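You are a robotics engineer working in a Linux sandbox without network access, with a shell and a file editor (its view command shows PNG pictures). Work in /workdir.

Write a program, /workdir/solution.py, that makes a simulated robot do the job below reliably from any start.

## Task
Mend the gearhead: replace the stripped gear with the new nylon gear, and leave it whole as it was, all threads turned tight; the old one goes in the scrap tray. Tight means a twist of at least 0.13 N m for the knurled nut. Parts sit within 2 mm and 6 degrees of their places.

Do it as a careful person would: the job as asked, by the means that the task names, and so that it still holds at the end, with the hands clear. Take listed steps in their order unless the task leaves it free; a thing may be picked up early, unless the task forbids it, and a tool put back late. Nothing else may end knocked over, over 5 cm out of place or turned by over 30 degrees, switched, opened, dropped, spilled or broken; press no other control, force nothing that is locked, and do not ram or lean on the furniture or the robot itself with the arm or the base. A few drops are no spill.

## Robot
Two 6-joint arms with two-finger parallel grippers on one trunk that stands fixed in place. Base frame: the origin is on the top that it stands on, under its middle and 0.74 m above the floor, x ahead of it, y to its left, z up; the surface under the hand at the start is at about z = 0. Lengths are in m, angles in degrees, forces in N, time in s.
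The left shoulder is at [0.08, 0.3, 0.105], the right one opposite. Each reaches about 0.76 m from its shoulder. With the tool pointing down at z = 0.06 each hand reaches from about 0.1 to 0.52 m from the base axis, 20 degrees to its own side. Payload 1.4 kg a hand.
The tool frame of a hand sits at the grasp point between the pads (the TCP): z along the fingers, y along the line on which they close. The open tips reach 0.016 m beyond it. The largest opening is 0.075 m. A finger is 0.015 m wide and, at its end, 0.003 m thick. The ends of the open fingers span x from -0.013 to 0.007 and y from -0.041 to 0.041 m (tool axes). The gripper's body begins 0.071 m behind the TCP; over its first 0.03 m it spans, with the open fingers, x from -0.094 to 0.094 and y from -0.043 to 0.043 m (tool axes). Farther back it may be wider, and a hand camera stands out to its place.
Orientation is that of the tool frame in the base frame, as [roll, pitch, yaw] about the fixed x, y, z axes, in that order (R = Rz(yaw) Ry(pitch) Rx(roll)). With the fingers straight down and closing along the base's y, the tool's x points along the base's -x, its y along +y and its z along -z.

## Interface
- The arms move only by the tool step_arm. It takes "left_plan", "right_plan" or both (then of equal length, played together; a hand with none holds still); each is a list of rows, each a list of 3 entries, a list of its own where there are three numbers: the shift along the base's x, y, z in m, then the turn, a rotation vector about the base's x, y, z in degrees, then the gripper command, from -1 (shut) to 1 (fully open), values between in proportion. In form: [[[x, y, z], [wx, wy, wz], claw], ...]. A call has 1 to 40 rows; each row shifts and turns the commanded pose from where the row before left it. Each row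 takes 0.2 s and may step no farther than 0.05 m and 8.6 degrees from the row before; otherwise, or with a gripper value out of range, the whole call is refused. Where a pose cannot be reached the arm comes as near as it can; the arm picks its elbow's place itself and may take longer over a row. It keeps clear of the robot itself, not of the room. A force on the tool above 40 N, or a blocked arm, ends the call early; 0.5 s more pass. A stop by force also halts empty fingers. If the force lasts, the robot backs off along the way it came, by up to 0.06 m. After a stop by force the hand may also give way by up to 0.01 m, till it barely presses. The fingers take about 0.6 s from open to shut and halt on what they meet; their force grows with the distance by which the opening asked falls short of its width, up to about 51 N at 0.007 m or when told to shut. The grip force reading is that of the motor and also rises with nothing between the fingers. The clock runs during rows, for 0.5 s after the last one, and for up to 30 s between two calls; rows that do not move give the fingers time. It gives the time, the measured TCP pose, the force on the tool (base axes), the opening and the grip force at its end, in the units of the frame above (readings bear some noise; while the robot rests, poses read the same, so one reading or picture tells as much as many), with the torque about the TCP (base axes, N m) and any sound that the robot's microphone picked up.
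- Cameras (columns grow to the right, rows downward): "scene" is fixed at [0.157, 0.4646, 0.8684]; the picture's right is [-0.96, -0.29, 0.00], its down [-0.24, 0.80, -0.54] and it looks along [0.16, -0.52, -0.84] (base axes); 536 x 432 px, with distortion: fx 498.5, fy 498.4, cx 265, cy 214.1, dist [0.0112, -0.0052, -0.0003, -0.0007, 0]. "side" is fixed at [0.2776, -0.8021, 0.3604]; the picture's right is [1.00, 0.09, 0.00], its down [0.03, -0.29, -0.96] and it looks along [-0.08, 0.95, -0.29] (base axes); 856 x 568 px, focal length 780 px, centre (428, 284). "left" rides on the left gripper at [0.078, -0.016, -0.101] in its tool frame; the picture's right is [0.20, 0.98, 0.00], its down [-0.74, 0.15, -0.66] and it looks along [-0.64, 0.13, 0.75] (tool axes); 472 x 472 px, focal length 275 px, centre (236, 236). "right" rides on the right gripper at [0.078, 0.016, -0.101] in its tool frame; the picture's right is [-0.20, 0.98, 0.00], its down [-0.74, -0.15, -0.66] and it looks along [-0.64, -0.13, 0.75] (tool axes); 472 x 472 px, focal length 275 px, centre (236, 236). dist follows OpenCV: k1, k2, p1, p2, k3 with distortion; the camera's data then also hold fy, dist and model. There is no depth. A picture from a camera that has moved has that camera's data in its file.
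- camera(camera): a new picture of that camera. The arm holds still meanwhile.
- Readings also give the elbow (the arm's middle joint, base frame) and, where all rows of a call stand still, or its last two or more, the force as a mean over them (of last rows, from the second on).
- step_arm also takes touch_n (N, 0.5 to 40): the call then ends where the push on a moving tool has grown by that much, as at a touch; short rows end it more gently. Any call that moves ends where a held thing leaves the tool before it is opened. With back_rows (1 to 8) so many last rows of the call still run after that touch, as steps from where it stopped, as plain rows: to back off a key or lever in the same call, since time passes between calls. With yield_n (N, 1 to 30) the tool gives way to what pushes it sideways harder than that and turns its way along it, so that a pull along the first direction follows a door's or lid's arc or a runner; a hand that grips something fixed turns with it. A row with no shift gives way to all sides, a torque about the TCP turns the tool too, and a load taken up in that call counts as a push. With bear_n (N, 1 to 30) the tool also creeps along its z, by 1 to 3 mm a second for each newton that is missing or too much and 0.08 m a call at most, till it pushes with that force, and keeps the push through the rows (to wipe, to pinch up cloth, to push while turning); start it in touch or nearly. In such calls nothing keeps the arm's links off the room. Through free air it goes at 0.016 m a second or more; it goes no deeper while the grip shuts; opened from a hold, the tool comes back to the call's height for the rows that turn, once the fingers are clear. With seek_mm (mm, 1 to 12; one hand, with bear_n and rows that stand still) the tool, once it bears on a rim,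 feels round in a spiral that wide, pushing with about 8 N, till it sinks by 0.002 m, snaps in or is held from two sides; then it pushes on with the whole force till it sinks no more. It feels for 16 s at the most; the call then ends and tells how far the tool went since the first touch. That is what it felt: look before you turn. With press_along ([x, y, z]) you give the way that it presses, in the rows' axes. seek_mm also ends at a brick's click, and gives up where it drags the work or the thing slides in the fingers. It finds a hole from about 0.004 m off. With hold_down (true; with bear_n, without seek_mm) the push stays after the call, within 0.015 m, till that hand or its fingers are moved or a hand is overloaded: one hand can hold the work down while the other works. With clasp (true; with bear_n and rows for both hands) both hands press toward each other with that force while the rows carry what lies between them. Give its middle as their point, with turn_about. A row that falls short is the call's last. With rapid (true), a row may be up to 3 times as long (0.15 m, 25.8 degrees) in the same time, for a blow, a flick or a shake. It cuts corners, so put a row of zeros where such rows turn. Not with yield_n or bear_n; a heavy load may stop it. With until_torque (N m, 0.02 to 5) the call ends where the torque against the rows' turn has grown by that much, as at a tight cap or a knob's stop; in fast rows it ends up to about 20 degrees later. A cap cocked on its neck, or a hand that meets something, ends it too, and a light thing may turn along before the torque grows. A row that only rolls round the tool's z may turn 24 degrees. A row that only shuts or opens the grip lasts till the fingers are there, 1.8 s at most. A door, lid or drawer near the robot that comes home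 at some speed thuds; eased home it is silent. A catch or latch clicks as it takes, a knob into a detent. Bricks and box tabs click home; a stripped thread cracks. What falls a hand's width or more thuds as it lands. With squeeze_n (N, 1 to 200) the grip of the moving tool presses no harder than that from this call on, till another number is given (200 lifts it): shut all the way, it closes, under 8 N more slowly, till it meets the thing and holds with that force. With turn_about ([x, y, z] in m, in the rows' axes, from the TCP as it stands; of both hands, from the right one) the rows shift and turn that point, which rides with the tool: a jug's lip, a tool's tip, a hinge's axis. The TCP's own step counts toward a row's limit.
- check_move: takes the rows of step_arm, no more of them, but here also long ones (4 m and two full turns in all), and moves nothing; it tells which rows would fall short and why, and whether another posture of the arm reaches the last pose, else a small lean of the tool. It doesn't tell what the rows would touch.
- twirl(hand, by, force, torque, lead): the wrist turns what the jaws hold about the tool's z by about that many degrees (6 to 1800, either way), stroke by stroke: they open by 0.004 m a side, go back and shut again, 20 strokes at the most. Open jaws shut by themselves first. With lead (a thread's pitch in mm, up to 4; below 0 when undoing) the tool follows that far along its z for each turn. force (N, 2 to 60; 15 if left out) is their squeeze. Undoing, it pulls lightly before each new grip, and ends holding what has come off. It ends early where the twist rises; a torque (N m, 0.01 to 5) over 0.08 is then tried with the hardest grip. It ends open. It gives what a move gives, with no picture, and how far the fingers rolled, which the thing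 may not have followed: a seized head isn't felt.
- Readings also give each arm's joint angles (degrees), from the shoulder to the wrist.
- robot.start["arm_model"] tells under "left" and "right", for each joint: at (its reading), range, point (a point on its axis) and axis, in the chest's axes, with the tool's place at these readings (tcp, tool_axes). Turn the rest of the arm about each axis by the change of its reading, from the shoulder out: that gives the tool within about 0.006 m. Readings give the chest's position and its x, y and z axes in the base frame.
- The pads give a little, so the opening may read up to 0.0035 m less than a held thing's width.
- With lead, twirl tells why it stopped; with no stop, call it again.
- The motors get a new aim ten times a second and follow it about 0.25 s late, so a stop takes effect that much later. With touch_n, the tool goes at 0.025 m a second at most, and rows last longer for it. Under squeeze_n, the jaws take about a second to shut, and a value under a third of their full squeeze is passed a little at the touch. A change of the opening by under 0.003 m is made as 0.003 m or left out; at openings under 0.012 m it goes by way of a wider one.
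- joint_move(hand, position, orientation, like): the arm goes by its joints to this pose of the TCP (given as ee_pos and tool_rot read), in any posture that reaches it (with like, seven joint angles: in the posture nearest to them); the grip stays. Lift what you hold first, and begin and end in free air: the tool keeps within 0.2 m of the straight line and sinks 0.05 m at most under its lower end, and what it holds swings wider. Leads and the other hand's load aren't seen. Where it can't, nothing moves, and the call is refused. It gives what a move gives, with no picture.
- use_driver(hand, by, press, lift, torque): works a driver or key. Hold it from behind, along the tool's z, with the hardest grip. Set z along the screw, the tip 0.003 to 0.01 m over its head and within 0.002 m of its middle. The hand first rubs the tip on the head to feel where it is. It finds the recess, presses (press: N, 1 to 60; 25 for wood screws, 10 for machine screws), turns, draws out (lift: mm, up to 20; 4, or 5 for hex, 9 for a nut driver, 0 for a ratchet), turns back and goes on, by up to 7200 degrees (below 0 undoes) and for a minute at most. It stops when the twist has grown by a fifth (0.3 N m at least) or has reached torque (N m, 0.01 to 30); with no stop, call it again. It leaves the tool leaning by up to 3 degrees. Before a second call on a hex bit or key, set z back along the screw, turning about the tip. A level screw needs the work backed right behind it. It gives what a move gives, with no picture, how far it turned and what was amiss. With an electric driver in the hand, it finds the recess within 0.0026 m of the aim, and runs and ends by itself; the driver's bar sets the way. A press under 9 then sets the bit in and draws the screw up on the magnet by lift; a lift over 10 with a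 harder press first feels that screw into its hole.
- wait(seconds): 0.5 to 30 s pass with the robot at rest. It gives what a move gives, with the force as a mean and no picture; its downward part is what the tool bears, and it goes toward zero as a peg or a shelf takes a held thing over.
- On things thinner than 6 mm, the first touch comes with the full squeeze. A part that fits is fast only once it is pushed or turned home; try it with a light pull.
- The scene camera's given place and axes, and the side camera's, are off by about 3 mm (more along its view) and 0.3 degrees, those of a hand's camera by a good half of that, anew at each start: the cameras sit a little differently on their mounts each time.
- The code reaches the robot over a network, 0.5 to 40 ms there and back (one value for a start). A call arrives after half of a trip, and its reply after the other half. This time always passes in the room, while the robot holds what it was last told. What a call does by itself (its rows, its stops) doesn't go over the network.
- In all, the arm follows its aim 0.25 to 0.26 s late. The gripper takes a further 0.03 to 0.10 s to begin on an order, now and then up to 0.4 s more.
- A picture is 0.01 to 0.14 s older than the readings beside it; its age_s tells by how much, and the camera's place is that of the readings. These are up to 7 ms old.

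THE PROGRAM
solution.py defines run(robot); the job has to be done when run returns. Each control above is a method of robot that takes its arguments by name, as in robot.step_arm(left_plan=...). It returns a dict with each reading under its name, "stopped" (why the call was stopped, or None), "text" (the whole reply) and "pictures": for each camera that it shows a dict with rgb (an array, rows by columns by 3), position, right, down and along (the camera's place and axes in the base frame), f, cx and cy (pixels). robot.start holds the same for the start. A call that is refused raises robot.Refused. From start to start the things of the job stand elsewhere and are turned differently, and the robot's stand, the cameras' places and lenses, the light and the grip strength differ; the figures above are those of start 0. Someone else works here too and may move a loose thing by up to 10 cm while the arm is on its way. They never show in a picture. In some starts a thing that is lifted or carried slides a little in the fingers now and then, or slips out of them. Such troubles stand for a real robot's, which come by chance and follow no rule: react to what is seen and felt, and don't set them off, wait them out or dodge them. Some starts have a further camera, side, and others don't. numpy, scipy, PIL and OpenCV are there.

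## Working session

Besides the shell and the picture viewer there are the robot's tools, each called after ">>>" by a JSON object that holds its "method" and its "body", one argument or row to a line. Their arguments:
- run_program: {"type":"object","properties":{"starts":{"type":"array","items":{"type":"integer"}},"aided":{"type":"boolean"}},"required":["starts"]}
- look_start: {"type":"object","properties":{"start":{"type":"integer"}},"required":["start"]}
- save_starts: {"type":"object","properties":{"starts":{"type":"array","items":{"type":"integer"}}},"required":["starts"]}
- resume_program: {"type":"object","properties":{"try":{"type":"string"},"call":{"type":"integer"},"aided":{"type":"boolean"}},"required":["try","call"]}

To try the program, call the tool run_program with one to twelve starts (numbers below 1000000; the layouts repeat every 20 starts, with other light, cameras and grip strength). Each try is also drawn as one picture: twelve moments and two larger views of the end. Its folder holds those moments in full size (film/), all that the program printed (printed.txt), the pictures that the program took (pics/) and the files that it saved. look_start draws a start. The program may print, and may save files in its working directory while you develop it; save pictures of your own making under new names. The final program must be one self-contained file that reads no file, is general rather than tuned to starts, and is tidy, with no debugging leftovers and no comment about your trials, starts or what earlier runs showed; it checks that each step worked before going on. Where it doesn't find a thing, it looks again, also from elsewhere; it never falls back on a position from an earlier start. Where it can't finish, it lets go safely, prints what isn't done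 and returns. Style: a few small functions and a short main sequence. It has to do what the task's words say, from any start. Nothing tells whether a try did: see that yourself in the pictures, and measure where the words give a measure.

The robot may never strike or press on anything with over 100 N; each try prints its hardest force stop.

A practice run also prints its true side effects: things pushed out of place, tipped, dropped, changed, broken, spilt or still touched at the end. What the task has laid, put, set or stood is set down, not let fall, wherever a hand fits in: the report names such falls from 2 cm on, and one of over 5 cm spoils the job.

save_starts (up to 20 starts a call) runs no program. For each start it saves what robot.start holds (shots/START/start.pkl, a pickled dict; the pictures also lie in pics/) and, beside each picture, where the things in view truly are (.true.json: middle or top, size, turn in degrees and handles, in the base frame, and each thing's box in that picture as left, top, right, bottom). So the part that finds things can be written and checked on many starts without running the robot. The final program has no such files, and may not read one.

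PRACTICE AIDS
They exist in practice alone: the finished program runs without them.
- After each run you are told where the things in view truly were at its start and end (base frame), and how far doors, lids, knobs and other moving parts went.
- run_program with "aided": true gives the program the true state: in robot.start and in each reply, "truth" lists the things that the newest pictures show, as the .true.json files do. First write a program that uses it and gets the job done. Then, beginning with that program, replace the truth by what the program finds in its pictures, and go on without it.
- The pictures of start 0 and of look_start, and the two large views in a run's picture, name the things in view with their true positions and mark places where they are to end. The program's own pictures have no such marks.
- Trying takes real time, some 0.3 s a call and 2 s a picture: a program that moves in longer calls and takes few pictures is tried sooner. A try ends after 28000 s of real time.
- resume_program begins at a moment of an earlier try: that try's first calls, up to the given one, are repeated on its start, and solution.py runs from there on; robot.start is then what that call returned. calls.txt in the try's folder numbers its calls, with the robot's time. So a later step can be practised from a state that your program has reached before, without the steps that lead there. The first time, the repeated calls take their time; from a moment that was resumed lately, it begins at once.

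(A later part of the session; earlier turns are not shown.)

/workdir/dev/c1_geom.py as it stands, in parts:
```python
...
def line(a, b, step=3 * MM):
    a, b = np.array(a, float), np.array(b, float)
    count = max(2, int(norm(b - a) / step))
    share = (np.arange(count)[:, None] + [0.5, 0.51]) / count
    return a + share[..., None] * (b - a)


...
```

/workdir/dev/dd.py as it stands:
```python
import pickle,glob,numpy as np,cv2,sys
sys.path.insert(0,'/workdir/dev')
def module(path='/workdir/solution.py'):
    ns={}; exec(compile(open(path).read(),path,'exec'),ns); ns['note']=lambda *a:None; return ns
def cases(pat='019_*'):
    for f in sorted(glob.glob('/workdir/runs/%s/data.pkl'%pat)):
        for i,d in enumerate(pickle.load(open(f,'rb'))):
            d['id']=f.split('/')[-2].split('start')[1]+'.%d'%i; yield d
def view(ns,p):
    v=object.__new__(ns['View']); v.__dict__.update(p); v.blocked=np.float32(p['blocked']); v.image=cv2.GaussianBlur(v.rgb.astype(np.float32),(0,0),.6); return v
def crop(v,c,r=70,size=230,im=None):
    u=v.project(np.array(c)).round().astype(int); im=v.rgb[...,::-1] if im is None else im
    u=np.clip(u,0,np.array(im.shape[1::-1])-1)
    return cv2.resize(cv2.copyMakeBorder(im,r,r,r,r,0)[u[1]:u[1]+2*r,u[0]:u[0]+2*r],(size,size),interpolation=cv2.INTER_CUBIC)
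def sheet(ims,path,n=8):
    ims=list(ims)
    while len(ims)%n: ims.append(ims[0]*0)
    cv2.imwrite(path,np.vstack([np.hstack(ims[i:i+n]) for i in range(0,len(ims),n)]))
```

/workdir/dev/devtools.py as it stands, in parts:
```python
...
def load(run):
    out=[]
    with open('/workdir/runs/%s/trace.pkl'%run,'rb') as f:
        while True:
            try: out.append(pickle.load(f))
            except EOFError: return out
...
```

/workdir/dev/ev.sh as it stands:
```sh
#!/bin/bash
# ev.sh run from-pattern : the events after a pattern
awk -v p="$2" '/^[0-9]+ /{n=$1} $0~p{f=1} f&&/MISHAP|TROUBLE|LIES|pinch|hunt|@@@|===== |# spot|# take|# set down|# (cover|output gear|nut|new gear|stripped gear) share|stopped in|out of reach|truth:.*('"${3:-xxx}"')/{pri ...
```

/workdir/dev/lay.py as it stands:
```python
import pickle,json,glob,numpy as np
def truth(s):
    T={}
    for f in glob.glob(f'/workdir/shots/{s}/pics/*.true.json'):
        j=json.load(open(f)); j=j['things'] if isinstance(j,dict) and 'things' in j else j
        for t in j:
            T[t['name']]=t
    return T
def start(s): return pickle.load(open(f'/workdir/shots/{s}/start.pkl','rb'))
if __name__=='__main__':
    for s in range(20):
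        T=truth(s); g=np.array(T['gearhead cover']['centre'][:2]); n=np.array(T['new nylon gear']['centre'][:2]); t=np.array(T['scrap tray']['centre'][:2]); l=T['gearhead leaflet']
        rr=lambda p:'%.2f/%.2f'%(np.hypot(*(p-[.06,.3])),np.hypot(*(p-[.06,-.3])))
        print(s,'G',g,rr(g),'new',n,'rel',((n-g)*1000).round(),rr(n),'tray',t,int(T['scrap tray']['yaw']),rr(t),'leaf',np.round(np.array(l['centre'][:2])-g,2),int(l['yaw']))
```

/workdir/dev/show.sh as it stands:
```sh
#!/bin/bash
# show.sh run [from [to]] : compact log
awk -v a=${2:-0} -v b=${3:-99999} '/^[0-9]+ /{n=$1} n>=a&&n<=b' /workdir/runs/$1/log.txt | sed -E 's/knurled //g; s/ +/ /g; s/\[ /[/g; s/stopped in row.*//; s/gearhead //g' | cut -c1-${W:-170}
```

```bash
cd /workdir && ls runs/022_start117 runs/022_start117/fits | head -120 && W=200 bash dev/show.sh 022_start117 355 414
```

```text
runs/022_start117:
calls.txt
cp00.pkl
cp01.pkl
cp02.pkl
cp03.pkl
cp04.pkl
cp05.pkl
cp06.pkl
cp07.pkl
cp08.pkl
film
film.png
fits
log.txt
pics
printed.txt
solution.py
trace.pkl

runs/022_start117/fits:
005_mount.jpg
006_gearhead.jpg
006_mount.jpg
010_locate.jpg
012_locate.jpg
014_locate.jpg
017_locate.jpg
019_locate.jpg
021_locate.jpg
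023_locate.jpg
025_locate.jpg
061_hold.jpg
063_hold.jpg
063_locate.jpg
074_locate.jpg
076_locate.jpg
113_hold.jpg
115_hold.jpg
115_locate.jpg
126_locate.jpg
128_locate.jpg
164_hold.jpg
166_hold.jpg
166_locate.jpg
178_locate.jpg
180_locate.jpg
216_hold.jpg
218_hold.jpg
218_locate.jpg
229_locate.jpg
231_locate.jpg
235_hold.jpg
238_hold.jpg
238_locate.jpg
248_locate.jpg
250_locate.jpg
254_hold.jpg
257_hold.jpg
257_locate.jpg
268_locate.jpg
270_locate.jpg
274_hold.jpg
277_hold.jpg
277_locate.jpg
288_locate.jpg
288_stripped_gear.jpg
290_locate.jpg
290_stripped_gear.jpg
295_hold.jpg
297_hold.jpg
297_locate.jpg
309_locate.jpg
312_locate.jpg
312_new_gear.jpg
314_locate.jpg
314_new_gear.jpg
319_hold.jpg
321_hold.jpg
321_locate.jpg
325_hold.jpg
325_locate.jpg
330_hold.jpg
330_locate.jpg
333_hold.jpg
333_locate.jpg
354_hold.jpg
354_locate.jpg
357_locate.jpg
357_output_gear.jpg
359_locate.jpg
359_output_gear.jpg
365_hold.jpg
370_locate.jpg
372_locate.jpg
374_locate.jpg
376_locate.jpg
378_locate.jpg
380_lies.jpg
380_locate.jpg
382_locate.jpg
384_locate.jpg
386_locate.jpg
388_locate.jpg
390_locate.jpg
392_lies.jpg
392_locate.jpg
394_locate.jpg
396_locate.jpg
398_locate.jpg
400_locate.jpg
402_locate.jpg
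404_lies.jpg
404_locate.jpg
406_locate.jpg
408_locate.jpg
417_locate.jpg
419_locate.jpg
421_locate.jpg
423_locate.jpg
355 step r n4 d[0.1 -0.2 30. ] w[-0. -0. -0.] g28.9 -> t491/1293 [319.2 -75.5 75. ] F [0.3, -0.4, -0.2] Mz 0.01 o29.0 gf0 
 truth: new nylon gear [320, -79, 39] t0 y-22
=== checkpoint 08 after call 355
===== put on output gear
356 step r n10 d[65.6 -149.7 44.2] w[0.4 1.4 -129.8] g27.5 -> t494/1299 [383.5 -225.2 122.4] F [1.1, 0.2, 0.6] Mz 0.03 o29.0 gf0 
357 camera right
 # locate share 0.80 n 33 [-0.6 -0.1 0. -0.3 2.3 1.5] 33
 # at [63.07 -145.15 123.32]
 # search output gear 0.02 0.9995002
 # output gear share 0.90 n 135 [-0.1 -0.3 0. 0.2 -0.4 -34.2] [389.554 -231.713 0.046] -134.81621655966592
358 step r n3 d[1.6 -1.3 -51.3] w[-0. -0.2 -0.3] g21.5 -> t496/1303 [385.3 -225.8 73.7] F [0.2, 0.2, 0.2] Mz -0.01 o21.9 gf0 
359 camera right
 # locate share 0.82 n 33 [-0. 0.5 0. 0.6 -0.1 0. ] 32
 # at [64.22 -146.02 74.65]
 # search output gear 0.02 0.9995002
 # output gear share 0.85 n 121 [0.1 0.4 -0. -0.3 -0.1 -1.9] [388.48 -232.529 -0.03 ] -134.9260934373991
360 step r n2 d[-0.6 -1.4 -12.7] w[-0. 0.4 -0.1] g21.5 -> t497/1307 [385.3 -227.4 61.5] F [0.6, -0.4, -0.1] Mz -0.02 o21.9 gf0 
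361 step r n2 d[-0.6 0.5 -16.5] w[0. -0.1 0.3] g21.5 -> t498/1308 [384.8 -227. 45.1] F [-0.5, -0.1, 0.6] Mz -0.01 o21.9 gf0 
362 step r n1 d[-0.3 0.5 -3.1] w[0. 0.1 0.2] g21.5 -> t499/1309 [383.9 -227.5 41.9] F [0.6, 0.2, 0.0] Mz -0.04 o21.9 gf0 
363 step r n1 d[0.5 0.6 -0.7] w[0. -0.1 0.2] g21.5 -> t500/1311 [384.7 -227.4 40.4] F [1.4, -0.2, 1.8] Mz -0.03 o21.9 gf0 
 # take [-0.17 0.77 0.63]
364 step r n2 d[0. 0. 0.] w[0. 0. 0.] g0.0 -> t501/1312 [384.6 -226.7 40.5] F [0.68, -0.15, 1.24] Mz 0.01 o8.9 gf60 
 truth: output gear [383, -227, 26] t0 y135
365 camera right
 # hold share 0.91 n 105 [-0.2 -0. 0. -1.2 1.5 2.2] [0.553 -0.045 41.445] [-0.158 -0.015]
 # carry [74.46 79.09 79.09 79.09 79.09 79.09 81.46 81.46 105.78 105.78 120.46 120.46 120.46 120.46 120.46 120.45 120.45 120.45 120.45 120.45]
@@@@@ injected drop of output gear
366 step r n16 d[-49.7 88.7 80.1] w[-0.7 -0.8 96.3] g16.9 -> t504/1322 [335.5 -136.7 118. ] F [3.4, 2.1, 1.9] Mz -0.04 o16.9 gf0 
 truth: nut [253, -241, 7] t0 y89 | output gear [264, -233, 17] t120 y-147
 # MISHAP the output gear has slipped from the fingers
367 step r n1 d[0. 0. 0.] w[0. 0. 0.] g26.9 -> t505/1323 [335. -136. 117.8] F [0.06, -0.04, -0.34] Mz -0.04 o26.8 gf0 
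368 step r n3 d[0.3 2. 4.6] w[-0. -0.1 -0.5] g26.9 -> t506/1326 [335.3 -134.1 123.5] F [-0.3, -1.8, -2.2] Mz 0.04 o26.8 gf0 
369 step r n3 d[0.6 -1. -0.1] w[0. 0.3 -15.3] g27.5 -> t508/1328 [335.9 -135.2 124.2] F [-2.8, -0.4, -1.4] Mz 0.04 o26.8 gf0 
370 camera right
 # locate share 0.86 n 344 [0. 0.4 0. 1.6 -1.9 1. ] 341
 # at [17.1 -55.91 124.83]
 # search output gear 0.02 0
 # search output gear 0.13 0.54503477
371 step r n7 d[-0.4 -1.6 0.4] w[-0.7 -0.8 92.9] g75.0 -> t510/1334 [335.8 -139.5 122.8] F [1.8, 1.5, 1.3] Mz -0.03 o74.8 gf0 
372 camera right
 # locate share 0.93 n 326 [0.1 -0.2 -0. -0.6 0.8 0.5] 325
 # at [17.16 -61.14 122.85]
373 step r n5 d[-0.2 1. -0.4] w[0.4 0.5 -50. ] g75.0 -> t512/1338 [335.3 -135.8 123.9] F [0.3, -0.3, 0.3] Mz 0.05 o74.8 gf0 
374 camera right
 # locate share 0.91 n 302 [-0.4 0.3 -0. -0.8 1.6 0.4] 291
 # at [16.51 -56.53 124.25]
375 step r n5 d[0.9 0.1 -0.1] w[0.4 0.5 -50.1] g75.0 -> t514/1342 [335.8 -135.9 124.1] F [-3.7, -1.4, -1.5] Mz 0.06 o74.8 gf0 
376 camera right
 # locate share 0.91 n 353 [0. 0. 0.1 0.8 -1.9 0.3] 355
 # at [16.7 -56.44 124.91]
377 step r n5 d[0.7 -0.3 -0.2] w[0.3 0.5 -50. ] g75.0 -> t515/1345 [335.8 -136.8 122.4] F [-0.2, -0.3, -0.3] Mz 0.04 o74.8 gf0 
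378 camera right
 # locate share 0.88 n 254 [-0.3 0.2 -0.1 -0.2 1. 0.5] 254
 # at [14.96 -57.77 123.1 ]
379 step r n5 d[1. -0.8 0.6] w[0.5 0.3 -50. ] g75.0 -> t517/1350 [337.8 -136.4 122.3] F [0.9, 0.5, 1.5] Mz 0.01 o74.8 gf0 
380 camera right
 # locate share 0.80 n 183 [-0.2 -0.3 -0. -0.6 0.9 0.7] 185
 # at [16.04 -57.1 122.5 ]
 # LIES output gear score 0.17 [444. -248. 107.] tilt 81 views 5
 # pinch 2.04 [418.45 -241.4 118.37] [0.66 -0.22 -0.72] 0.04 7.5
381 step r n5 d[82.1 -100.2 -0.9] w[-0.1 0. -16.6] g27.5 -> t522/1361 [419. -238.8 123.9] F [-3.6, 0.5, -1.9] Mz 0.01 o27.8 gf0 
382 camera right
 # locate share 0.91 n 80 [0.6 -0.4 0.1 -0.3 -1.3 -2.7] 79
 # at [98.55 -157.3 125.12]
 # search output gear 0.02 0
 # search output gear 0.13 0.49539632
383 step r n3 d[-0.5 0.1 -0. ] w[0. 0.1 -3.3] g75.0 -> t524/1365 [421.1 -237.6 123.6] F [0.7, 0.1, -0.5] Mz -0.02 o74.7 gf0 
384 camera right
 # locate share 0.91 n 85 [-0.2 0.4 0.1 0.9 0.9 0.3] 88
 # at [100.05 -156.79 124.77]
385 step r n5 d[-0.4 0.6 -0.4] w[-0.5 -0.2 50. ] g75.0 -> t526/1370 [419.4 -238.1 122.9] F [-0.2, 0.0, 0.7] Mz -0.03 o74.7 gf0 
386 camera right
 # locate share 0.00 n 0 [0. 0. 0. 0. 0. 0.] 0
 # at [99.55 -158.89 124.37]
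387 step r n5 d[-0.8 0.4 -0.1] w[-0.4 -0.2 50. ] g75.0 -> t527/1373 [418. -236.8 123.2] F [-3.6, -0.2, -1.7] Mz -0.11 o74.7 gf0 
388 camera right
 # locate share 1.00 n 39 [0.1 -0. 0. 0.2 -0.8 -1.2] 38
 # at [98.88 -157.8 124.84]
389 step r n5 d[-40.1 -6.1 0.4] w[-0.4 -0.3 50. ] g75.0 -> t529/1377 [378.3 -242.8 122. ] F [2.2, 1.4, 0.9] Mz -0.06 o74.7 gf0 
390 camera right
 # locate share 0.88 n 232 [-0.1 -0. 0. -0. 0.7 -0.3] 234
 # at [58.94 -163.94 123.46]
391 step r n5 d[39.7 5.3 0.4] w[-0.5 -0.3 50. ] g75.0 -> t530/1381 [416.8 -238.5 122.9] F [-3.5, -0.1, -0.4] Mz -0.06 o74.7 gf0 
392 camera right
 # locate share 0.85 n 234 [-0.1 0.8 -0.1 1.5 0.5 2. ] 238
 # at [97.05 -157.81 123.92]
 # LIES output gear score 0.23 [541. -294. 87.] tilt 116 views 5
 # pinch 4.73 [531.68 -316.36 88.95] [0.3 0.58 -0.75] 0.04 45.0
393 step r n8 d[110.9 -68.5 -0.7] w[8.9 -15.5 -110.2] g27.5 -> t537/1395 [528.7 -303.9 119.5] F [6.0, -0.3, 3.7] Mz 0.08 o27.8 gf0 
394 camera right
 # locate share 0.00 n 0 [0. 0. 0. 0. 0. 0.] 0
 # at [208.51 -221.83 121.15]
 # search output gear 0.02 0.5419165
 # search output gear 0.13 0.5497251
395 step r n8 d[0.9 -1.3 0. ] w[20.9 9.9 -97. ] g75.0 -> t540/1400 [529.2 -304.8 121. ] F [6.5, -1.3, 1.8] Mz 0.02 o74.7 gf0 
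396 camera right
 # locate share 0.00 n 0 [0. 0. 0. 0. 0. 0.] 0
 # at [208.76 -221.92 122.61]
397 step r n5 d[-0.3 0.8 -0.2] w[-7.5 -4.7 49.4] g75.0 -> t542/1406 [527.7 -307.8 123.8] F [-6.3, -0.1, -2.7] Mz 0.02 o74.7 gf0 
398 camera right
 # locate share 0.00 n 0 [0. 0. 0. 0. 0. 0.] 0
 # at [207.62 -227.22 125.66]
399 step r n5 d[-0.7 0.5 0.1] w[-13.6 -5.1 48.1] g75.0 -> t543/1409 [529.9 -306.8 125. ] F [-4.1, -0.8, -2.5] Mz -0.03 o74.7 gf0 
400 camera right
 # locate share 0.00 n 0 [0. 0. 0. 0. 0. 0.] 0
 # at [209.68 -226.62 126.63]
401 step r n5 d[-0.7 -0.2 -0.2] w[-13.3 5.5 48.2] g75.0 -> t545/1413 [528. -307.3 125.3] F [-6.2, 0.1, -1.6] Mz -0.05 o74.7 gf0 
402 camera right
 # locate share 0.00 n 0 [0. 0. 0. 0. 0. 0.] 0
 # at [209.16 -226.96 127.09]
403 step r n5 d[-40. 0.5 0.2] w[-5. 10.7 49.7] g75.0 -> t546/1418 [488.5 -307.4 121.3] F [4.0, -0.2, 0.8] Mz -0.03 o74.7 gf0 
404 camera right
 # locate share 0.96 n 46 [-0.1 0.4 0.1 0.3 0.9 0.3] 46
 # at [169.52 -226.49 123.12]
 # LIES output gear score 0.70 [546. -321. 0.] tilt 25 views 5
 # pinch 1.58 [533.15 -304.67 52.8 ] [0.11 -0.14 -0.98] 0.01 0.0
405 step r n10 d[40.1 6. 0.1] w[15.8 -24.4 -146.1] g22.6 -> t553/1430 [528.7 -298. 118.4] F [5.8, 0.0, 1.6] Mz 0.05 o22.3 gf0 
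406 camera right
 # locate share 0.00 n 0 [0. 0. 0. 0. 0. 0.] 0
 # at [207.7 -215.52 119.95]
407 step r n1 d[0.3 -4.4 -32.7] w[0. 7.5 -0.5] g22.6 -> t554/1433 [529.2 -303.5 89.5] F [3.7, 0.0, 1.0] Mz -0.03 o22.3 gf0 
408 camera right
 # locate share 0.00 n 0 [0. 0. 0. 0. 0. 0.] 0
 # at [209.11 -221.1 91.61]
409 step r n3 d[-1.1 1.2 -34.9] w[-0.1 1.4 0.2] g22.6 -> t555/1436 [524.8 -302.2 63.7] F [3.2, -0.7, 2.1] Mz -0.01 o22.3 gf0 
410 step r n1 d[3. 1.2 -9.8] w[0. -0.6 0.2] g22.6 -> t556/1438 [525.7 -301.9 59.3] F [3.1, -1.0, 5.5] Mz -0.02 o22.2 gf0 
411 step r n1 d[2.3 1.2 -6.5] w[0.1 -0.2 0.1] g22.6 -> t557/1439 [526.9 -301.3 55.7] F [-2.3, -1.1, 2.5] Mz 0.02 o22.2 gf0 
412 step r n1 d[1.4 0.8 -3.8] w[0.1 -0.2 0.1] g22.6 -> t558/1440 [528.1 -301.4 52.9] F [0.2, -0.6, 4.4] Mz -0.03 o22.2 gf0 
 # take [0.69 1.01 -2.26]
413 step r n2 d[0. 0. 0.] w[0. 0. 0.] g0.0 -> t559/1442 [531.6 -301.2 39.7] F [-1.76, -0.53, 1.25] Mz -0.02 o0.0 gf43 
 # MISHAP the output gear is not in the fingers
414 step r n1 d[0. 0. 0.] w[0. 0. 0.] g17.5 -> t560/1443 [532.1 -302.2 38.5] F [1.78, -0.15, 1.39] Mz 0.01 o16.9 gf0 
```

View /workdir/runs/022_start117/film.png

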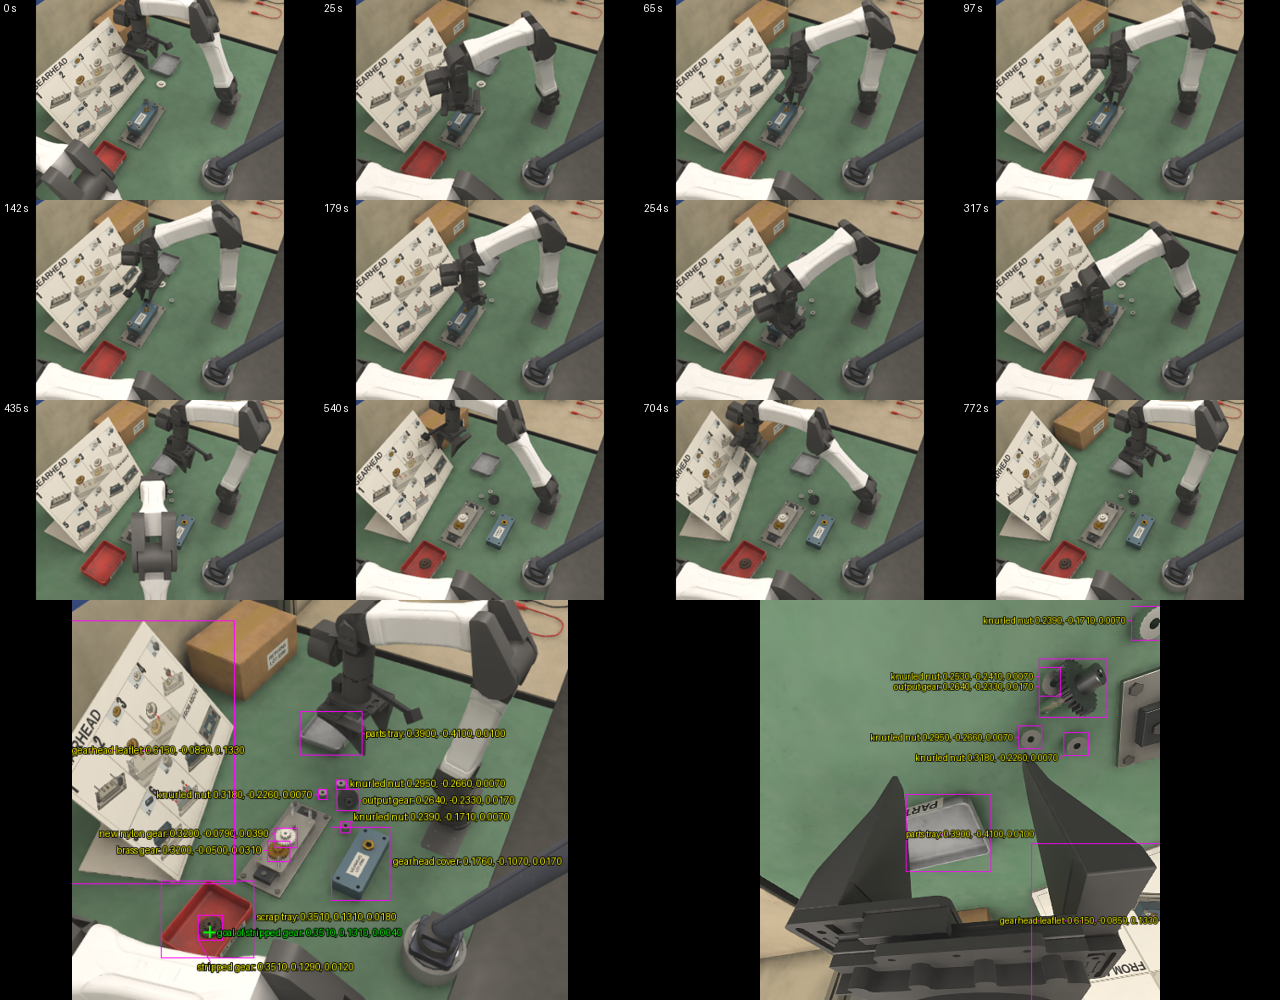

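View /workdir/runs/022_start117/fits/380_lies.jpg

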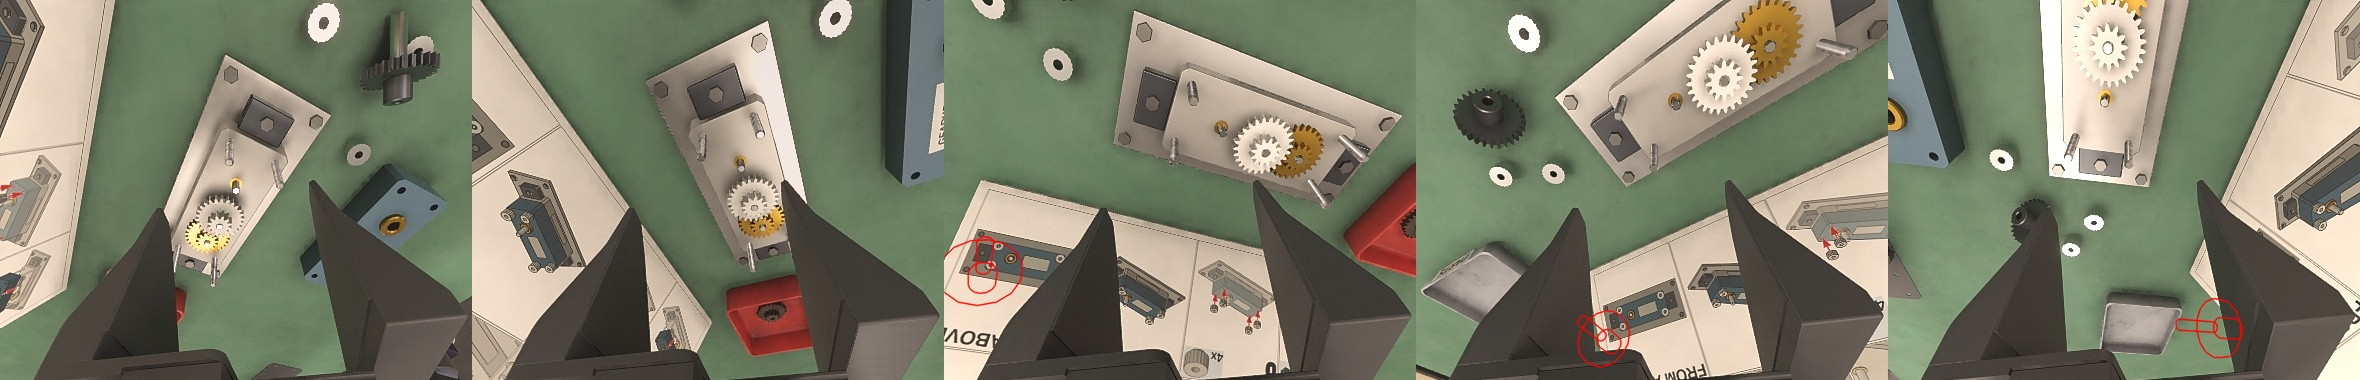

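```bash
cd /workdir && cat dev/devtools.py dev/t12.py dev/m3.py dev/inject.py; grep -h "LIES" runs/02[12]_*/log.txt | awk '{print $0}' | sed -E 's/ +/ /g' | head -80
```

```text
import pickle,time,os,sys,numpy as np,cv2
np.set_printoptions(precision=3,suppress=True,linewidth=200)
T0=time.time(); LOG=[None]; CNT=[0]; STEP=[-1]; QUIET=[False,False]
def load(run):
    out=[]
    with open('/workdir/runs/%s/trace.pkl'%run,'rb') as f:
        while True:
            try: out.append(pickle.load(f))
            except EOFError: return out
def log(*a):
    if any(QUIET): return
    if LOG[0] is None: LOG[0]=open('log.txt','a',buffering=1)
    print(*a,file=LOG[0])
def note(tag,view=None,fit=None,*more):
    if any(QUIET): return
    if tag=='STEP':
        STEP[0]+=1; checkpoint(view,'%02d'%STEP[0]); return log('=====',more[0].replace('_',' '),more[1])
    if tag=='LIES':
        part,T,score=more; ims=[]; log('  # LIES',part.name,'score %.2f'%score,(T[:3,3]*1000).round(),'tilt %.0f'%np.degrees(np.arccos(np.clip(T[2,2],-1,1))),'views',len(view))
        for v in view:
            im=v.rgb[...,::-1].copy()
            for b in part.bodies(T): cv2.polylines(im,[cv2.convexHull(np.int32(v.project(b)*8))],True,(0,0,255),1,cv2.LINE_AA,3)
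            ims.append(im[:380])
        os.makedirs('fits',exist_ok=True); cv2.imwrite('fits/%03d_lies.jpg'%CNT[0],np.hstack(ims)); return
    if fit is None: return log('  #',tag,*[np.round(v,2) if isinstance(v,(float,np.ndarray)) else v for v in (view if isinstance(view,tuple) else (view,))])
    log('  #',tag,'share %.2f n %d'%(fit.share,fit.count),np.round(fit.x*1000,1),*more)
    im=cv2.resize(view.rgb[...,::-1],None,fx=2,fy=2,interpolation=cv2.INTER_CUBIC).copy()
    for p,s,h in zip(fit.pixels,fit.seen,fit.hit):
        if s: cv2.circle(im,tuple(np.int32(np.clip((p+.5)*16,-1e5,1e5))),8,(0,0,255) if h else (255,0,255),-1,cv2.LINE_AA,3)
    os.makedirs('fits',exist_ok=True); cv2.imwrite('fits/%03d_%s.jpg'%(CNT[0],tag.replace(' ','_')),im[:720])
def brief(t):
    return ' | '.join('%s %s t%s y%s'%(x['name'][:14],(np.array(x['centre'])*1000).round().astype(int).tolist(),x['tilt'],int(x['yaw'])) for x in t if 'centre' in x and x['name'].split()[-1] in('nut','gear','cover'))
class Spy:
    def __init__(s,r,replay=None):
        s.r=r; s.start=r.start; s.Refused=r.Refused; s.f=open('trace.pkl','wb'); s.tr=None; s.old=[]
        if replay:
            s.old=load(replay[0])[:replay[1]+1]; s.start=s.old.pop(0)[2]; QUIET[0]=True
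        pickle.dump(('start',{},s.start),s.f); s.last=s.start
    def __getattr__(s,name):
        def f(**kw):
            t=time.time(); CNT[0]+=1
            if not s.old: QUIET[0]=False
            try:
                if s.old:
                    n,kw0,r=s.old.pop(0)
                    if n!=name: QUIET[0]=False; log('REPLAY MISMATCH',CNT[0],n,name); raise SystemExit('replay mismatch')
                    kw=kw0
                else: r=getattr(s.r,name)(**kw)
            except s.Refused as e: log(CNT[0],name,'REFUSED',e); raise
            s.last=r
            pickle.dump((name,kw,{k:v for k,v in r.items() if k!='text'}),s.f); s.f.flush()
            h=kw.get('hand') or ('left' if 'left_plan' in kw else 'right')
            o={k:(round(v,3) if isinstance(v,float) else v) for k,v in kw.items() if not k.endswith('plan')}
            if name=='camera': log(CNT[0],name,kw['camera'])
            else:
                pl=kw.get(h+'_plan'); d=''
                if pl: d='n%d d%s w%s g%.1f'%(len(pl),(np.sum([x[0] for x in pl],0)*1000).round(1),np.sum([x[1] for x in pl],0).round(1),(pl[-1][2]+1)*37.5)
                ex=[f'{k}: {v}' for k,v in r.items() if k not in ('text','truth','pictures','stopped','clock') and not k.startswith(('left_','right_','chest')) and 'joints allow' not in k]
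                o.pop('rapid',0)
                if 'clock' in r: log(CNT[0],name[:4],h[0],d,o or '','-> t%.0f/%.0f'%(r['clock'],time.time()-T0),(np.array(r[h+'_ee_pos'])*1000).round(1),'F',r.get(h+'_mean force',r[h+'_wrist_force']),'Mz',r[h+'_moment'][2],'o%.1f gf%.0f'%(r[h+'_opening']*1000,r[h+'_finger_force']),r['stopped'] or '',*ex)
                else: log(CNT[0],name,o,*ex)
            if r.get('truth'):
                b=set(brief(r['truth']).split(' | '))
                if s.tr is not None and b-s.tr: log('     truth:',' | '.join(sorted(b-s.tr)))
                s.tr=b
            return r
        return f
def save(name,obj): pickle.dump(obj,open(name+'.pkl','wb'))
ARM=('aim','jaws','error','spread','looked_at','fixes','mount','angles')
def checkpoint(job,name):
    st=dict(call=CNT[0],start=job.robot.start,frame=job.frame,bare=job.bench.bare,resting=[a.side for a in job.resting],
        arms={a.side:({k:getattr(a,k) for k in ARM},{k:v for k,v in a.reply.items() if k!='pictures'},None if a.load is None else job.parts.index(a.load)) for a in job.arms},
        parts=[(p.name,p.pose,p.fitted,p.hold,p.seat) for p in job.parts])
    pickle.dump(st,open('cp%s.pkl'%name,'wb')); log('=== checkpoint',name,'after call',CNT[0])
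def restore(Job,spy,path):
    st=pickle.load(open('/workdir/runs/'+path+'.pkl','rb')); spy.start=st['start']; CNT[0]=st['call']
    job=Job(spy); job.frame=st['frame']; job.bench.bare=st['bare']; job.lay_out()
    for p,(n,ps,f,h,seat) in zip(job.parts,st['parts']):
        assert p.name==n,(p.name,n); p.pose,p.fitted,p.hold=ps,f,h
        if seat is not None: p.seat=seat
    for a in job.arms:
        d,a.reply,l=st['arms'][a.side]; a.__dict__.update(d); a.load=None if l is None else job.parts[l]
        if a.side in st['resting']: job.resting.add(a)
        else: job.active=a
    return job
"""tumbled finder, pinch plan and hunt scores on the drop data"""
from dd import *
import time,devtools
ns=module(); globals().update({k:v for k,v in ns.items() if not k.startswith('__') and k not in('run','log','load','save')})
class Rb:
    class Refused(Exception): pass
def job_of(d):
    r=Rb(); r.start=devtools.load('019_start'+d['id'].split('.')[0])[0][2] if d['id'].split('.')[0] not in S else S[d['id'].split('.')[0]]; S[d['id'].split('.')[0]]=r.start
    job=Job(r); job.frame=d['frame']; job.bench.bare=d['bare'].copy(); job.lay_out()
    for p,(n,T,f,s) in zip(job.parts,d['parts']): p.pose,p.fitted=T,f
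    return job,job.parts[d['index']]
S={}
for d in cases():
    t=d['truth']
    if not t or t['centre'][2]<0 or sys.argv[1] not in d['name']: continue
    if d['name']=='nut' and t['centre'][2]>.01: continue
    job,part=job_of(d); tc=np.array(t['centre']); part.fitted=False; part.pose=level(tc*[1,1,0]+[.01,.01,0])
    out=''
    if tc[2]<.03:
        for p in d['fixed']+d['after']:
            v=job.bench.confine(view(ns,p).without(TRUNK+[a.base for a in job.arms]))
            s,T=job.search(v,part,part.pose,.5); s2,T2=job.search(v,part,part.pose,.025)
            out+=' %.2f'%s2+('(F%.2f)'%s if s>.4 and norm((T[:3,3]-tc)[:2])>.03 else '')
    views=[view(ns,p) for p in d['close']+d['after']]; views=[v for v in views if v.free(v.project(tc)[None])[0]]
    if len(views)<2: print(d['id'],d['name'],'hunt',out); continue
    t0=time.time(); s,T=Silhouettes(part.kind,[(v,job.evidence(v,part)) for v in views],job.bench,job.hulls(part)).find(part.pose[:3,3]); t1=time.time()
    e=norm(apply(T,[0,0,part.kind.hull[:,2].max()/2])-tc)*1000; tilt=np.degrees(np.arccos(T[2,2])); part.pose=T; arm=job.nearest(T)
    c,*w=job.pinch(arm,part); pl=''
    if w:
        pl='cost %.1f w%d tool %d slope %d left %d roll %d'%(c,w[1]*1000,np.arccos(-w[0][2,2])/DEG,w[0][2,1]/DEG,np.arccos(w[2][2,2])/DEG,arm.roll(w[0])/DEG)
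        part.hold,part.rest,part.width,part.pose,arm.load=inverse(w[0])@T,w[2],w[1],None,part
        try: sp=job.free_spot(arm,None); pl+=' -> %s'%(sp[:3,3]*1000).round()
        except Trouble as x: pl+=' '+str(x)
    print(d['id'],d['name'],'z%d'%(tc[2]*1000),'s %.2f err %.0f tilt %d/%d t %.1f %.1f'%(s,e,tilt,t['tilt'],t1-t0,time.time()-t1),'BAD'*int(e>18 or abs(tilt-t['tilt'])>15),pl,'|',out,flush=True)


# development only: opens the fingers on the way, to test the recovery
import lay
DROP = dict(share=None, step=None, plan=[])
_play, _carry, _do, _run = Arm.play, Job.carry, Job.do, run
def play(self, rows, **options):
    if self.load is not None and DROP['share'] is not None:
        k = min(int(DROP['share'] * len(rows)), len(rows) - 1); DROP['share'] = None
        wide = min(OPEN, self.load.width + 0.008)
        rows = rows[:k] + [(step, wide) for step, _ in rows[k:k + 1]] + [(np.zeros(6), wide)]
        log('@@@@@ injected drop of', self.load.name)
    return _play(self, rows, **options)
def carry(self, arm, tool):
    for entry in DROP['plan']:
        if entry[0] == DROP['step']:
            DROP['plan'].remove(entry); DROP['share'] = entry[1]; break
    return _carry(self, arm, tool)
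def do(self, step, part):
    DROP['step'] = 0 if DROP['step'] is None else DROP['step'] + 1
    return _do(self, step, part)
Arm.play, Job.carry, Job.do = play, carry, do
# steps: 0-3 nuts off, 4 cover off, 5 output off, 6 old gear, 7 new gear, 8 output on, 9 cover on, 10-13 nuts on
PLANS = {106: [(0, .7), (2, .3)], 113: [(4, .3), (9, .55)], 114: [(9, .9), (5, .6)], 116: [(4, .15), (8, .95)], 117: [(9, .4), (8, .7)]}
def run(robot):
    key = np.array(robot.start['pictures']['scene']['position'])
    for s, plan in PLANS.items():
        if norm(np.array(lay.start(s)['pictures']['scene']['position']) - key) < 1e-6:
            DROP['plan'] = list(plan); log('plan', s, plan)
    _run(Spy(robot))


# development only: opens the fingers on the way, to see how dropped parts land
DROP = dict(row=None, rng=None)
_play = Arm.play
def play(self, rows, **options):
    if self.load is not None and DROP['row'] is not None:
        moving = [k for k, (step, jaws) in enumerate(rows) if norm(step[:3]) > 0]
        if len(moving) > DROP['row']:
            k = moving[DROP['row']]; DROP['row'] = None
            wide = min(OPEN, self.load.kind.width + 0.008)
            rows = rows[:k] + [(step, wide) for step, _ in rows[k:k + 2]]
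            log('@@@@@ injected drop of', self.load.name)
        else:
            DROP['row'] -= len(moving)
    return _play(self, rows, **options)
Arm.play = play
 # LIES output gear score 0.64 [ 355. -198. 3.] tilt 46 views 5
 # LIES output gear score 0.23 [309. -90. 20.] tilt 86 views 5
 # LIES output gear score 0.26 [ 300. -104. 16.] tilt 75 views 5
 # LIES output gear score 0.50 [ 271. -222. 3.] tilt 47 views 5
 # LIES output gear score 0.50 [ 271. -221. 3.] tilt 46 views 5
 # LIES output gear score 0.58 [277. -96. 2.] tilt 44 views 5
 # LIES output gear score 0.59 [277. -96. 3.] tilt 45 views 5
 # LIES cover score 0.83 [ 228. -124. 2.] tilt 1 views 5
 # LIES cover score 0.75 [ 231. -123. 3.] tilt 6 views 5
 # LIES nut score 0.35 [ 222. -158. 9.] tilt 90 views 5
 # LIES nut score 0.46 [ 264. -284. 9.] tilt 90 views 5
 # LIES nut score 0.45 [ 264. -284. 9.] tilt 90 views 5
 # LIES stripped gear score 0.73 [219. -33. 0.] tilt 0 views 5
 # LIES nut score 0.57 [ 268. -192. 12.] tilt 111 views 5
 # LIES nut score 0.00 [318. -70. 68.] tilt 130 views 5
 # LIES nut score 0.08 [778. 222. 23.] tilt 90 views 5
 # LIES nut score 0.43 [ 759. -402. 58.] tilt 94 views 5
 # LIES nut score -0.59 [ 517. -714. 35.] tilt 90 views 4
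 # LIES nut score 0.45 [ 433. -448. 11.] tilt 32 views 5
 # LIES nut score 1.18 [ 469. -384. 0.] tilt 0 views 5
 # LIES nut score 1.05 [ 457. -317. 9.] tilt 90 views 5
 # LIES nut score 1.11 [ 471. -389. 0.] tilt 1 views 5
 # LIES nut score 1.17 [ 454. -341. 13.] tilt 180 views 5
 # LIES nut score 1.13 [ 459. -411. 0.] tilt 0 views 5
 # LIES nut score 1.15 [ 454. -369. 13.] tilt 157 views 5
 # LIES nut score 1.11 [ 448. -317. 13.] tilt 179 views 5
 # LIES nut score 1.03 [ 493. -361. 13.] tilt 180 views 5
 # LIES nut score 1.13 [ 463. -392. 0.] tilt 1 views 5
 # LIES nut score 1.22 [ 460. -328. 13.] tilt 179 views 5
 # LIES nut score 1.00 [ 474. -395. 9.] tilt 91 views 5
 # LIES nut score 1.29 [ 447. -345. 14.] tilt 136 views 5
 # LIES stripped gear score 0.73 [256. -24. 14.] tilt 175 views 5
 # LIES stripped gear score 0.75 [ 393. -236. 15.] tilt 180 views 5
 # LIES stripped gear score 0.76 [ 396. -241. 15.] tilt 180 views 5
 # LIES stripped gear score 0.74 [ 396. -241. 15.] tilt 180 views 5
 # LIES stripped gear score 0.76 [ 397. -240. 15.] tilt 180 views 5
 # LIES stripped gear score 0.73 [ 397. -239. 15.] tilt 180 views 5
 # LIES stripped gear score 0.77 [ 394. -243. 15.] tilt 180 views 5
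 # LIES stripped gear score 0.75 [ 394. -243. 15.] tilt 180 views 5
 # LIES stripped gear score 0.70 [ 401. -238. 0.] tilt 0 views 5
 # LIES stripped gear score 0.74 [ 396. -216. 15.] tilt 180 views 5
 # LIES stripped gear score 0.71 [ 425. -209. 15.] tilt 180 views 5
 # LIES stripped gear score 0.75 [ 399. -235. 15.] tilt 180 views 5
 # LIES cover score 0.81 [ 129. -100. 1.] tilt 1 views 5
 # LIES cover score 0.75 [ 130. -100. 3.] tilt 4 views 5
 # LIES cover score 0.78 [117. -79. 2.] tilt 2 views 5
 # LIES cover score 0.78 [117. -80. 4.] tilt 4 views 5
 # LIES cover score 0.79 [116. -78. 3.] tilt 4 views 5
 # LIES cover score 0.77 [118. -78. 3.] tilt 2 views 5
 # LIES cover score 0.79 [118. -78. 4.] tilt 4 views 5
 # LIES cover score 0.78 [118. -78. 2.] tilt 3 views 5
 # LIES cover score 0.78 [117. -79. 4.] tilt 4 views 5
 # LIES cover score 0.79 [117. -78. 4.] tilt 5 views 5
 # LIES cover score 0.79 [118. -77. 3.] tilt 3 views 5
 # LIES cover score 0.79 [117. -79. 3.] tilt 4 views 5
 # LIES cover score 0.79 [117. -79. 3.] tilt 4 views 5
 # LIES cover score 0.78 [118. -77. 3.] tilt 4 views 5
 # LIES cover score 0.78 [117. -80. 3.] tilt 3 views 5
 # LIES cover score 0.80 [117. -81. 2.] tilt 3 views 5
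 # LIES cover score 0.79 [117. -79. 3.] tilt 4 views 5
 # LIES cover score 0.79 [116. -79. 3.] tilt 3 views 5
 # LIES cover score 0.78 [118. -79. 2.] tilt 4 views 5
 # LIES cover score 0.79 [117. -78. 2.] tilt 2 views 5
 # LIES cover score 0.78 [118. -78. 3.] tilt 4 views 5
 # LIES cover score 0.79 [115. -80. 2.] tilt 3 views 5
 # LIES nut score 0.72 [ 250. -339. 13.] tilt 118 views 5
 # LIES nut score 0.63 [ 248. -324. 12.] tilt 91 views 5
 # LIES nut score 0.61 [ 251. -338. 11.] tilt 91 views 5
 # LIES nut score 0.58 [ 248. -324. 11.] tilt 95 views 5
 # LIES nut score 0.58 [ 248. -324. 11.] tilt 91 views 5
 # LIES nut score 0.55 [ 251. -338. 12.] tilt 94 views 5
 # LIES output gear score 0.67 [ 346. -264. 0.] tilt 0 views 5
 # LIES output gear score 0.34 [ 365. -155. 29.] tilt 120 views 5
 # LIES output gear score 0.37 [ 365. -155. 29.] tilt 120 views 5
 # LIES output gear score 0.43 [ 349. -164. 29.] tilt 119 views 5
 # LIES output gear score 0.38 [ 349. -165. 29.] tilt 120 views 5
 # LIES output gear score 0.55 [ 352. -282. 5.] tilt 45 views 5
 # LIES output gear score 0.67 [ 351. -265. 0.] tilt 0 views 5
 # LIES cover score 0.77 [ 260. -110. 38.] tilt 13 views 5
 # LIES cover score 0.78 [ 258. -110. 40.] tilt 11 views 5
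```

```bash
cd /workdir && W=330 bash dev/ev.sh 022_start106 "@@@" "nut" | head -50; cat dev/fake.py | head -150; cat dev/dd.py
```

```text
62: @@@@@ injected drop of nut
63: truth: nut [246, -326, 9] t90 y-165 | new nylon gear [217, -327, 8] t0 y-65
63: # MISHAP the nut has slipped from the fingers
67: # nut share 0.28 n 8 [0.1 0.6 0. -0.1 -0. 0. ] [380.265 -151.644 0.016] 40.471608929184896
77: # LIES nut score 0.72 [250. -339. 13.] tilt 118 views 5
77: # pinch 13.63 [251.9 -327.81 20.85] [-0.13 -0.34 -0.93] 0.02 52.5
79: # nut share 0.51 n 19 [0.1 0.3 -0. -0. 0. -0. ] [251.219 -328.184 -0. ] 174.3991645761536
79: # nut share 0.51 n 19 [-0.4 -0.1 -0. 0. -0. -0. ] [249.661 -330.024 -0.018] 174.39916458039477
89: # LIES nut score 0.63 [248. -324. 12.] tilt 91 views 5
89: # pinch 10.53 [251.23 -331.41 24. ] [-0.1 -0.01 -1. ] 0.02 45.0
97: # take [0.1 0.75 -4.87]
97: # MISHAP the right hand was stopped on its way
101: # nut share 0.59 n 22 [-0.4 -0.1 -0. 0. -0. 0. ] [249.566 -331.385 -0.013] 10.924994734328026
101: # nut share 0.43 n 16 [0.5 0.2 0. -0. 0. 0. ] [250.031 -333.167 0.028] 10.924994728194232
111: # LIES nut score 0.61 [251. -338. 11.] tilt 91 views 5
111: # pinch 16.12 [249.69 -325.09 22.31] [0.01 -0.4 -0.92] 0.02 37.5
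119: # take [1.03 0.17 -6.99]
119: # MISHAP the right hand was stopped on its way
120: truth: nut [245, -326, 9] t90 y-165 | new nylon gear [215, -327, 8] t0 y-65
123: # nut share 0.46 n 17 [0.1 -0. 0. 0. 0. -0. ] [249.794 -329.846 0.001] -173.679443124085
123: # nut share 0.46 n 17 [0.1 -0. -0. 0. 0. -0. ] [249.79 -329.834 -0. ] -173.67944312515996
133: # LIES nut score 0.58 [248. -324. 11.] tilt 95 views 5
133: # pinch 19.21 [251.84 -332. 22.39] [-0.16 0.05 -0.99] 0.02 45.0
141: # take [-1.06 0.02 -4.88]
141: # MISHAP the right hand was stopped on its way
145: # nut share 0.62 n 23 [-0.5 0.2 -0. -0. -0. -0. ] [247.616 -328.966 -0.026] -17.037619881147748
145: # nut share 0.57 n 21 [0.2 0.2 0. -0. 0. 0. ] [247.52 -328.84 0.008] -17.03761987988431
155: # LIES nut score 0.58 [248. -324. 11.] tilt 91 views 5
155: # pinch 22.69 [251.24 -331.33 23.24] [-0.15 -0.01 -0.99] 0.02 45.0
163: # take [-0.1 0.2 -4.7]
163: # MISHAP the right hand was stopped on its way
167: # nut share 0.59 n 22 [-0.6 0. -0. -0. -0.1 0. ] [247.082 -329.883 -0.027] -174.25583402529855
167: # nut share 0.62 n 23 [-0.3 0. -0. 0. -0. -0. ] [247.424 -329.896 -0.017] -174.25583406925932
177: # LIES nut score 0.55 [251. -338. 12.] tilt 94 views 5
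177: # pinch 27.56 [249.63 -324.34 22.09] [-0.06 -0.47 -0.88] 0.02 37.5
185: # take [-0.95 -0.37 -5.23]
185: # MISHAP the right hand was stopped on its way
185: # TROUBLE the nut keeps going wrong
"""kinematic stand-in: checks row limits and reach for all layouts"""
import sys,os,copy,time; sys.path.insert(0,'/workdir/dev')
import numpy as np,cv2,lay,devtools,off
from scipy.spatial.transform import Rotation as Ro
os.makedirs('/tmp/off',exist_ok=True); os.chdir('/tmp/off')
src=open('/workdir/solution.py').read(); ims=[]
for s in map(int,sys.argv[1:]) if sys.argv[1:] else range(20):
    ns={}; exec(compile(src,'/workdir/solution.py','exec'),ns); st=lay.start(s); J={}
    ns['Spy']=lambda r,*a:r; ns['note']=lambda *a:None
    oi=ns['Job'].__init__
    def ini(self,r): oi(self,r); J['job']=self
    ns['Job'].__init__=ini
    def loc(self,*a): self.fixes+=1; return True
    ns['Arm'].locate=loc; ns['Arm'].find_mount=lambda s:True
    def sight(self,arm):
        arm.fixes+=1; self.taken=np.zeros_like(self.bench.bare); R.pics+=1; self.view=ns['View'](st['pictures']['scene'])
        return True
    ns['Job'].sight=sight; ns['Job'].check_hold=lambda *a:None; ns['Job'].measure=lambda s,p,n,r:n
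    def hunt(self,p):
        n={'new gear':'new nylon gear'}.get(p.name,p.name); T=lay.truth(s); print('HUNT',n,end=' '); yield ns['level']([*T[n]['centre'][:2],0],np.radians(T[n]['yaw']))
    ns['Job'].hunt=hunt; ns['Job'].spot=lambda s,p:True; ns['Arm'].holds=lambda s,k:True
    ns['checkpoint']=lambda *a:None; ns['log']=lambda *a:None
    osv=ns['Job'].survey
    def sv(self):
        osv(self); T=lay.truth(s)
        for p,n in((self.tray,'scrap tray'),(self.new_gear,'new nylon gear')):
            if p.pose is None: p.pose=ns['level']([*T[n]['centre'][:2],0],np.radians(T[n]['yaw']))
    ns['Job'].survey=sv
    def pull(self):
        f=sys._getframe(1); return f.f_code.co_name=='undo' and f.f_locals['self'].turned>2060*np.pi/180
    ns['Arm'].pull=pull
    ot=ns['Wrench'].turn
    def tn(self,r): ot(self,r); return max(0,self.turned-2060*np.pi/180)*.065
    ns['Wrench'].turn=tn
    osd=ns['Job'].set_down; leans=[]
    def sd(self,arm,tool,h=0.):
        leans.append('%s:%s%.0f'%(arm.load.name[:3],arm.side[0],arm.lean(tool)*57.3)); osd(self,arm,tool,h)
    ns['Job'].set_down=sd
    ol=ns['Job'].line_up
    def lu(self,arm,seat):
        leans.append('>%s:%s%.0f'%(arm.load.name[:3],arm.side[0],arm.lean(ns['raised'](seat,arm.load.kind.entry+.003)@np.linalg.inv(arm.load.hold))*57.3)); ol(self,arm,seat)
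    ns['Job'].line_up=lu
    class R:
        start=st; cur=dict(st); t=0; pics=0; lean=0; track=[]
        class Refused(Exception): pass
        def camera(s,camera): return st
        def step_arm(s,rapid=False,**kw):
            for side in('left','right'):
                pl=kw.get(side+'_plan')
                if pl is None: continue
                assert 1<=len(pl)<=40
                p=np.array(R.cur[side+'_ee_pos']); M=Ro.from_euler('xyz',R.cur[side+'_tool_rot'],True)
                for d,w,g in pl:
                    k=3 if rapid else 1
                    assert np.linalg.norm(d)<=.05*k and np.linalg.norm(w)<=8.6*k and -1<=g<=1
                    p=p+d; M=Ro.from_rotvec(w,degrees=True)*M; R.t+=.2; R.track.append(p)
                    R.lean=max(R.lean,np.degrees(np.arccos(min(1,-M.as_matrix()[2,2]))))
                R.t+=.5; R.cur=dict(R.cur); R.cur[side+'_ee_pos']=p.tolist(); R.cur[side+'_tool_rot']=M.as_euler('xyz',True).tolist()
                R.cur['stopped']=None; o=(g+1)*.0375
                if o<.005:
                    f=sys._getframe(1); o=.0175
                    while f:
                        if 'cover' in f.f_code.co_name: o=.057
                        f=f.f_back
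                R.cur[side+'_opening']=o
            return R.cur
    t=time.time(); print(s,end=' '); ns['run'](R()); job=J['job']
    print('sim %.0f pics %d lean %.0f cpu %.1f'%(R.t,R.pics,R.lean,time.time()-t),*leans)
    H=job.bench.heights(job.hulls(),[]); im=cv2.applyColorMap(np.uint8(np.clip(H/.08,0,1)*255),cv2.COLORMAP_VIRIDIS)
    for c in job.bench.cells(np.array(R.track)): im[c[1],c[0]]=(0,0,255)
    im=cv2.resize(im[40:260,20:170].transpose(1,0,2)[::-1,::-1],None,fx=1.7,fy=1.7,interpolation=cv2.INTER_NEAREST); cv2.putText(im,str(s),(5,20),0,.7,(0,0,0),2); ims.append(np.pad(im,((0,4),(0,4),(0,0))))
off.tile(ims,'/workdir/pics/z1.png')
import pickle,glob,numpy as np,cv2,sys
sys.path.insert(0,'/workdir/dev')
def module(path='/workdir/solution.py'):
    ns={}; exec(compile(open(path).read(),path,'exec'),ns); ns['note']=lambda *a:None; return ns
def cases(pat='019_*'):
    for f in sorted(glob.glob('/workdir/runs/%s/data.pkl'%pat)):
        for i,d in enumerate(pickle.load(open(f,'rb'))):
            d['id']=f.split('/')[-2].split('start')[1]+'.%d'%i; yield d
def view(ns,p):
    v=object.__new__(ns['View']); v.__dict__.update(p); v.blocked=np.float32(p['blocked']); v.image=cv2.GaussianBlur(v.rgb.astype(np.float32),(0,0),.6); return v
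def crop(v,c,r=70,size=230,im=None):
    u=v.project(np.array(c)).round().astype(int); im=v.rgb[...,::-1] if im is None else im
    u=np.clip(u,0,np.array(im.shape[1::-1])-1)
    return cv2.resize(cv2.copyMakeBorder(im,r,r,r,r,0)[u[1]:u[1]+2*r,u[0]:u[0]+2*r],(size,size),interpolation=cv2.INTER_CUBIC)
def sheet(ims,path,n=8):
    ims=list(ims)
    while len(ims)%n: ims.append(ims[0]*0)
    cv2.imwrite(path,np.vstack([np.hstack(ims[i:i+n]) for i in range(0,len(ims),n)]))
```

```bash
cd /workdir && cat > /tmp/bare.py <<'E'
import pickle,sys,numpy as np,cv2
ims=[]
for r in sys.argv[1:]:
    st=pickle.load(open('runs/'+r+'.pkl','rb')); b=st['bare']
    im=np.uint8(b.T[::-1,::-1])*200; im=cv2.cvtColor(cv2.resize(im,None,fx=2,fy=2,interpolation=0),8)
    for x in (0.08,.3,.5): y=int((0.7-x)/.002); cv2.line(im,(0,y),(600,y),(0,0,255),1)
    for yy in (-.3,0,.3): x=int((0.6-yy)/.002); cv2.line(im,(x,0),(x,400),(0,0,255),1)
    ims.append(im)
cv2.imwrite('/tmp/bare.png',np.vstack([np.hstack(ims[:2]),np.hstack(ims[2:])]))
E
python3 /tmp/bare.py 022_start117/cp00 022_start117/cp08 022_start106/cp00 022_start120/cp08
```

```text
(no output)
```

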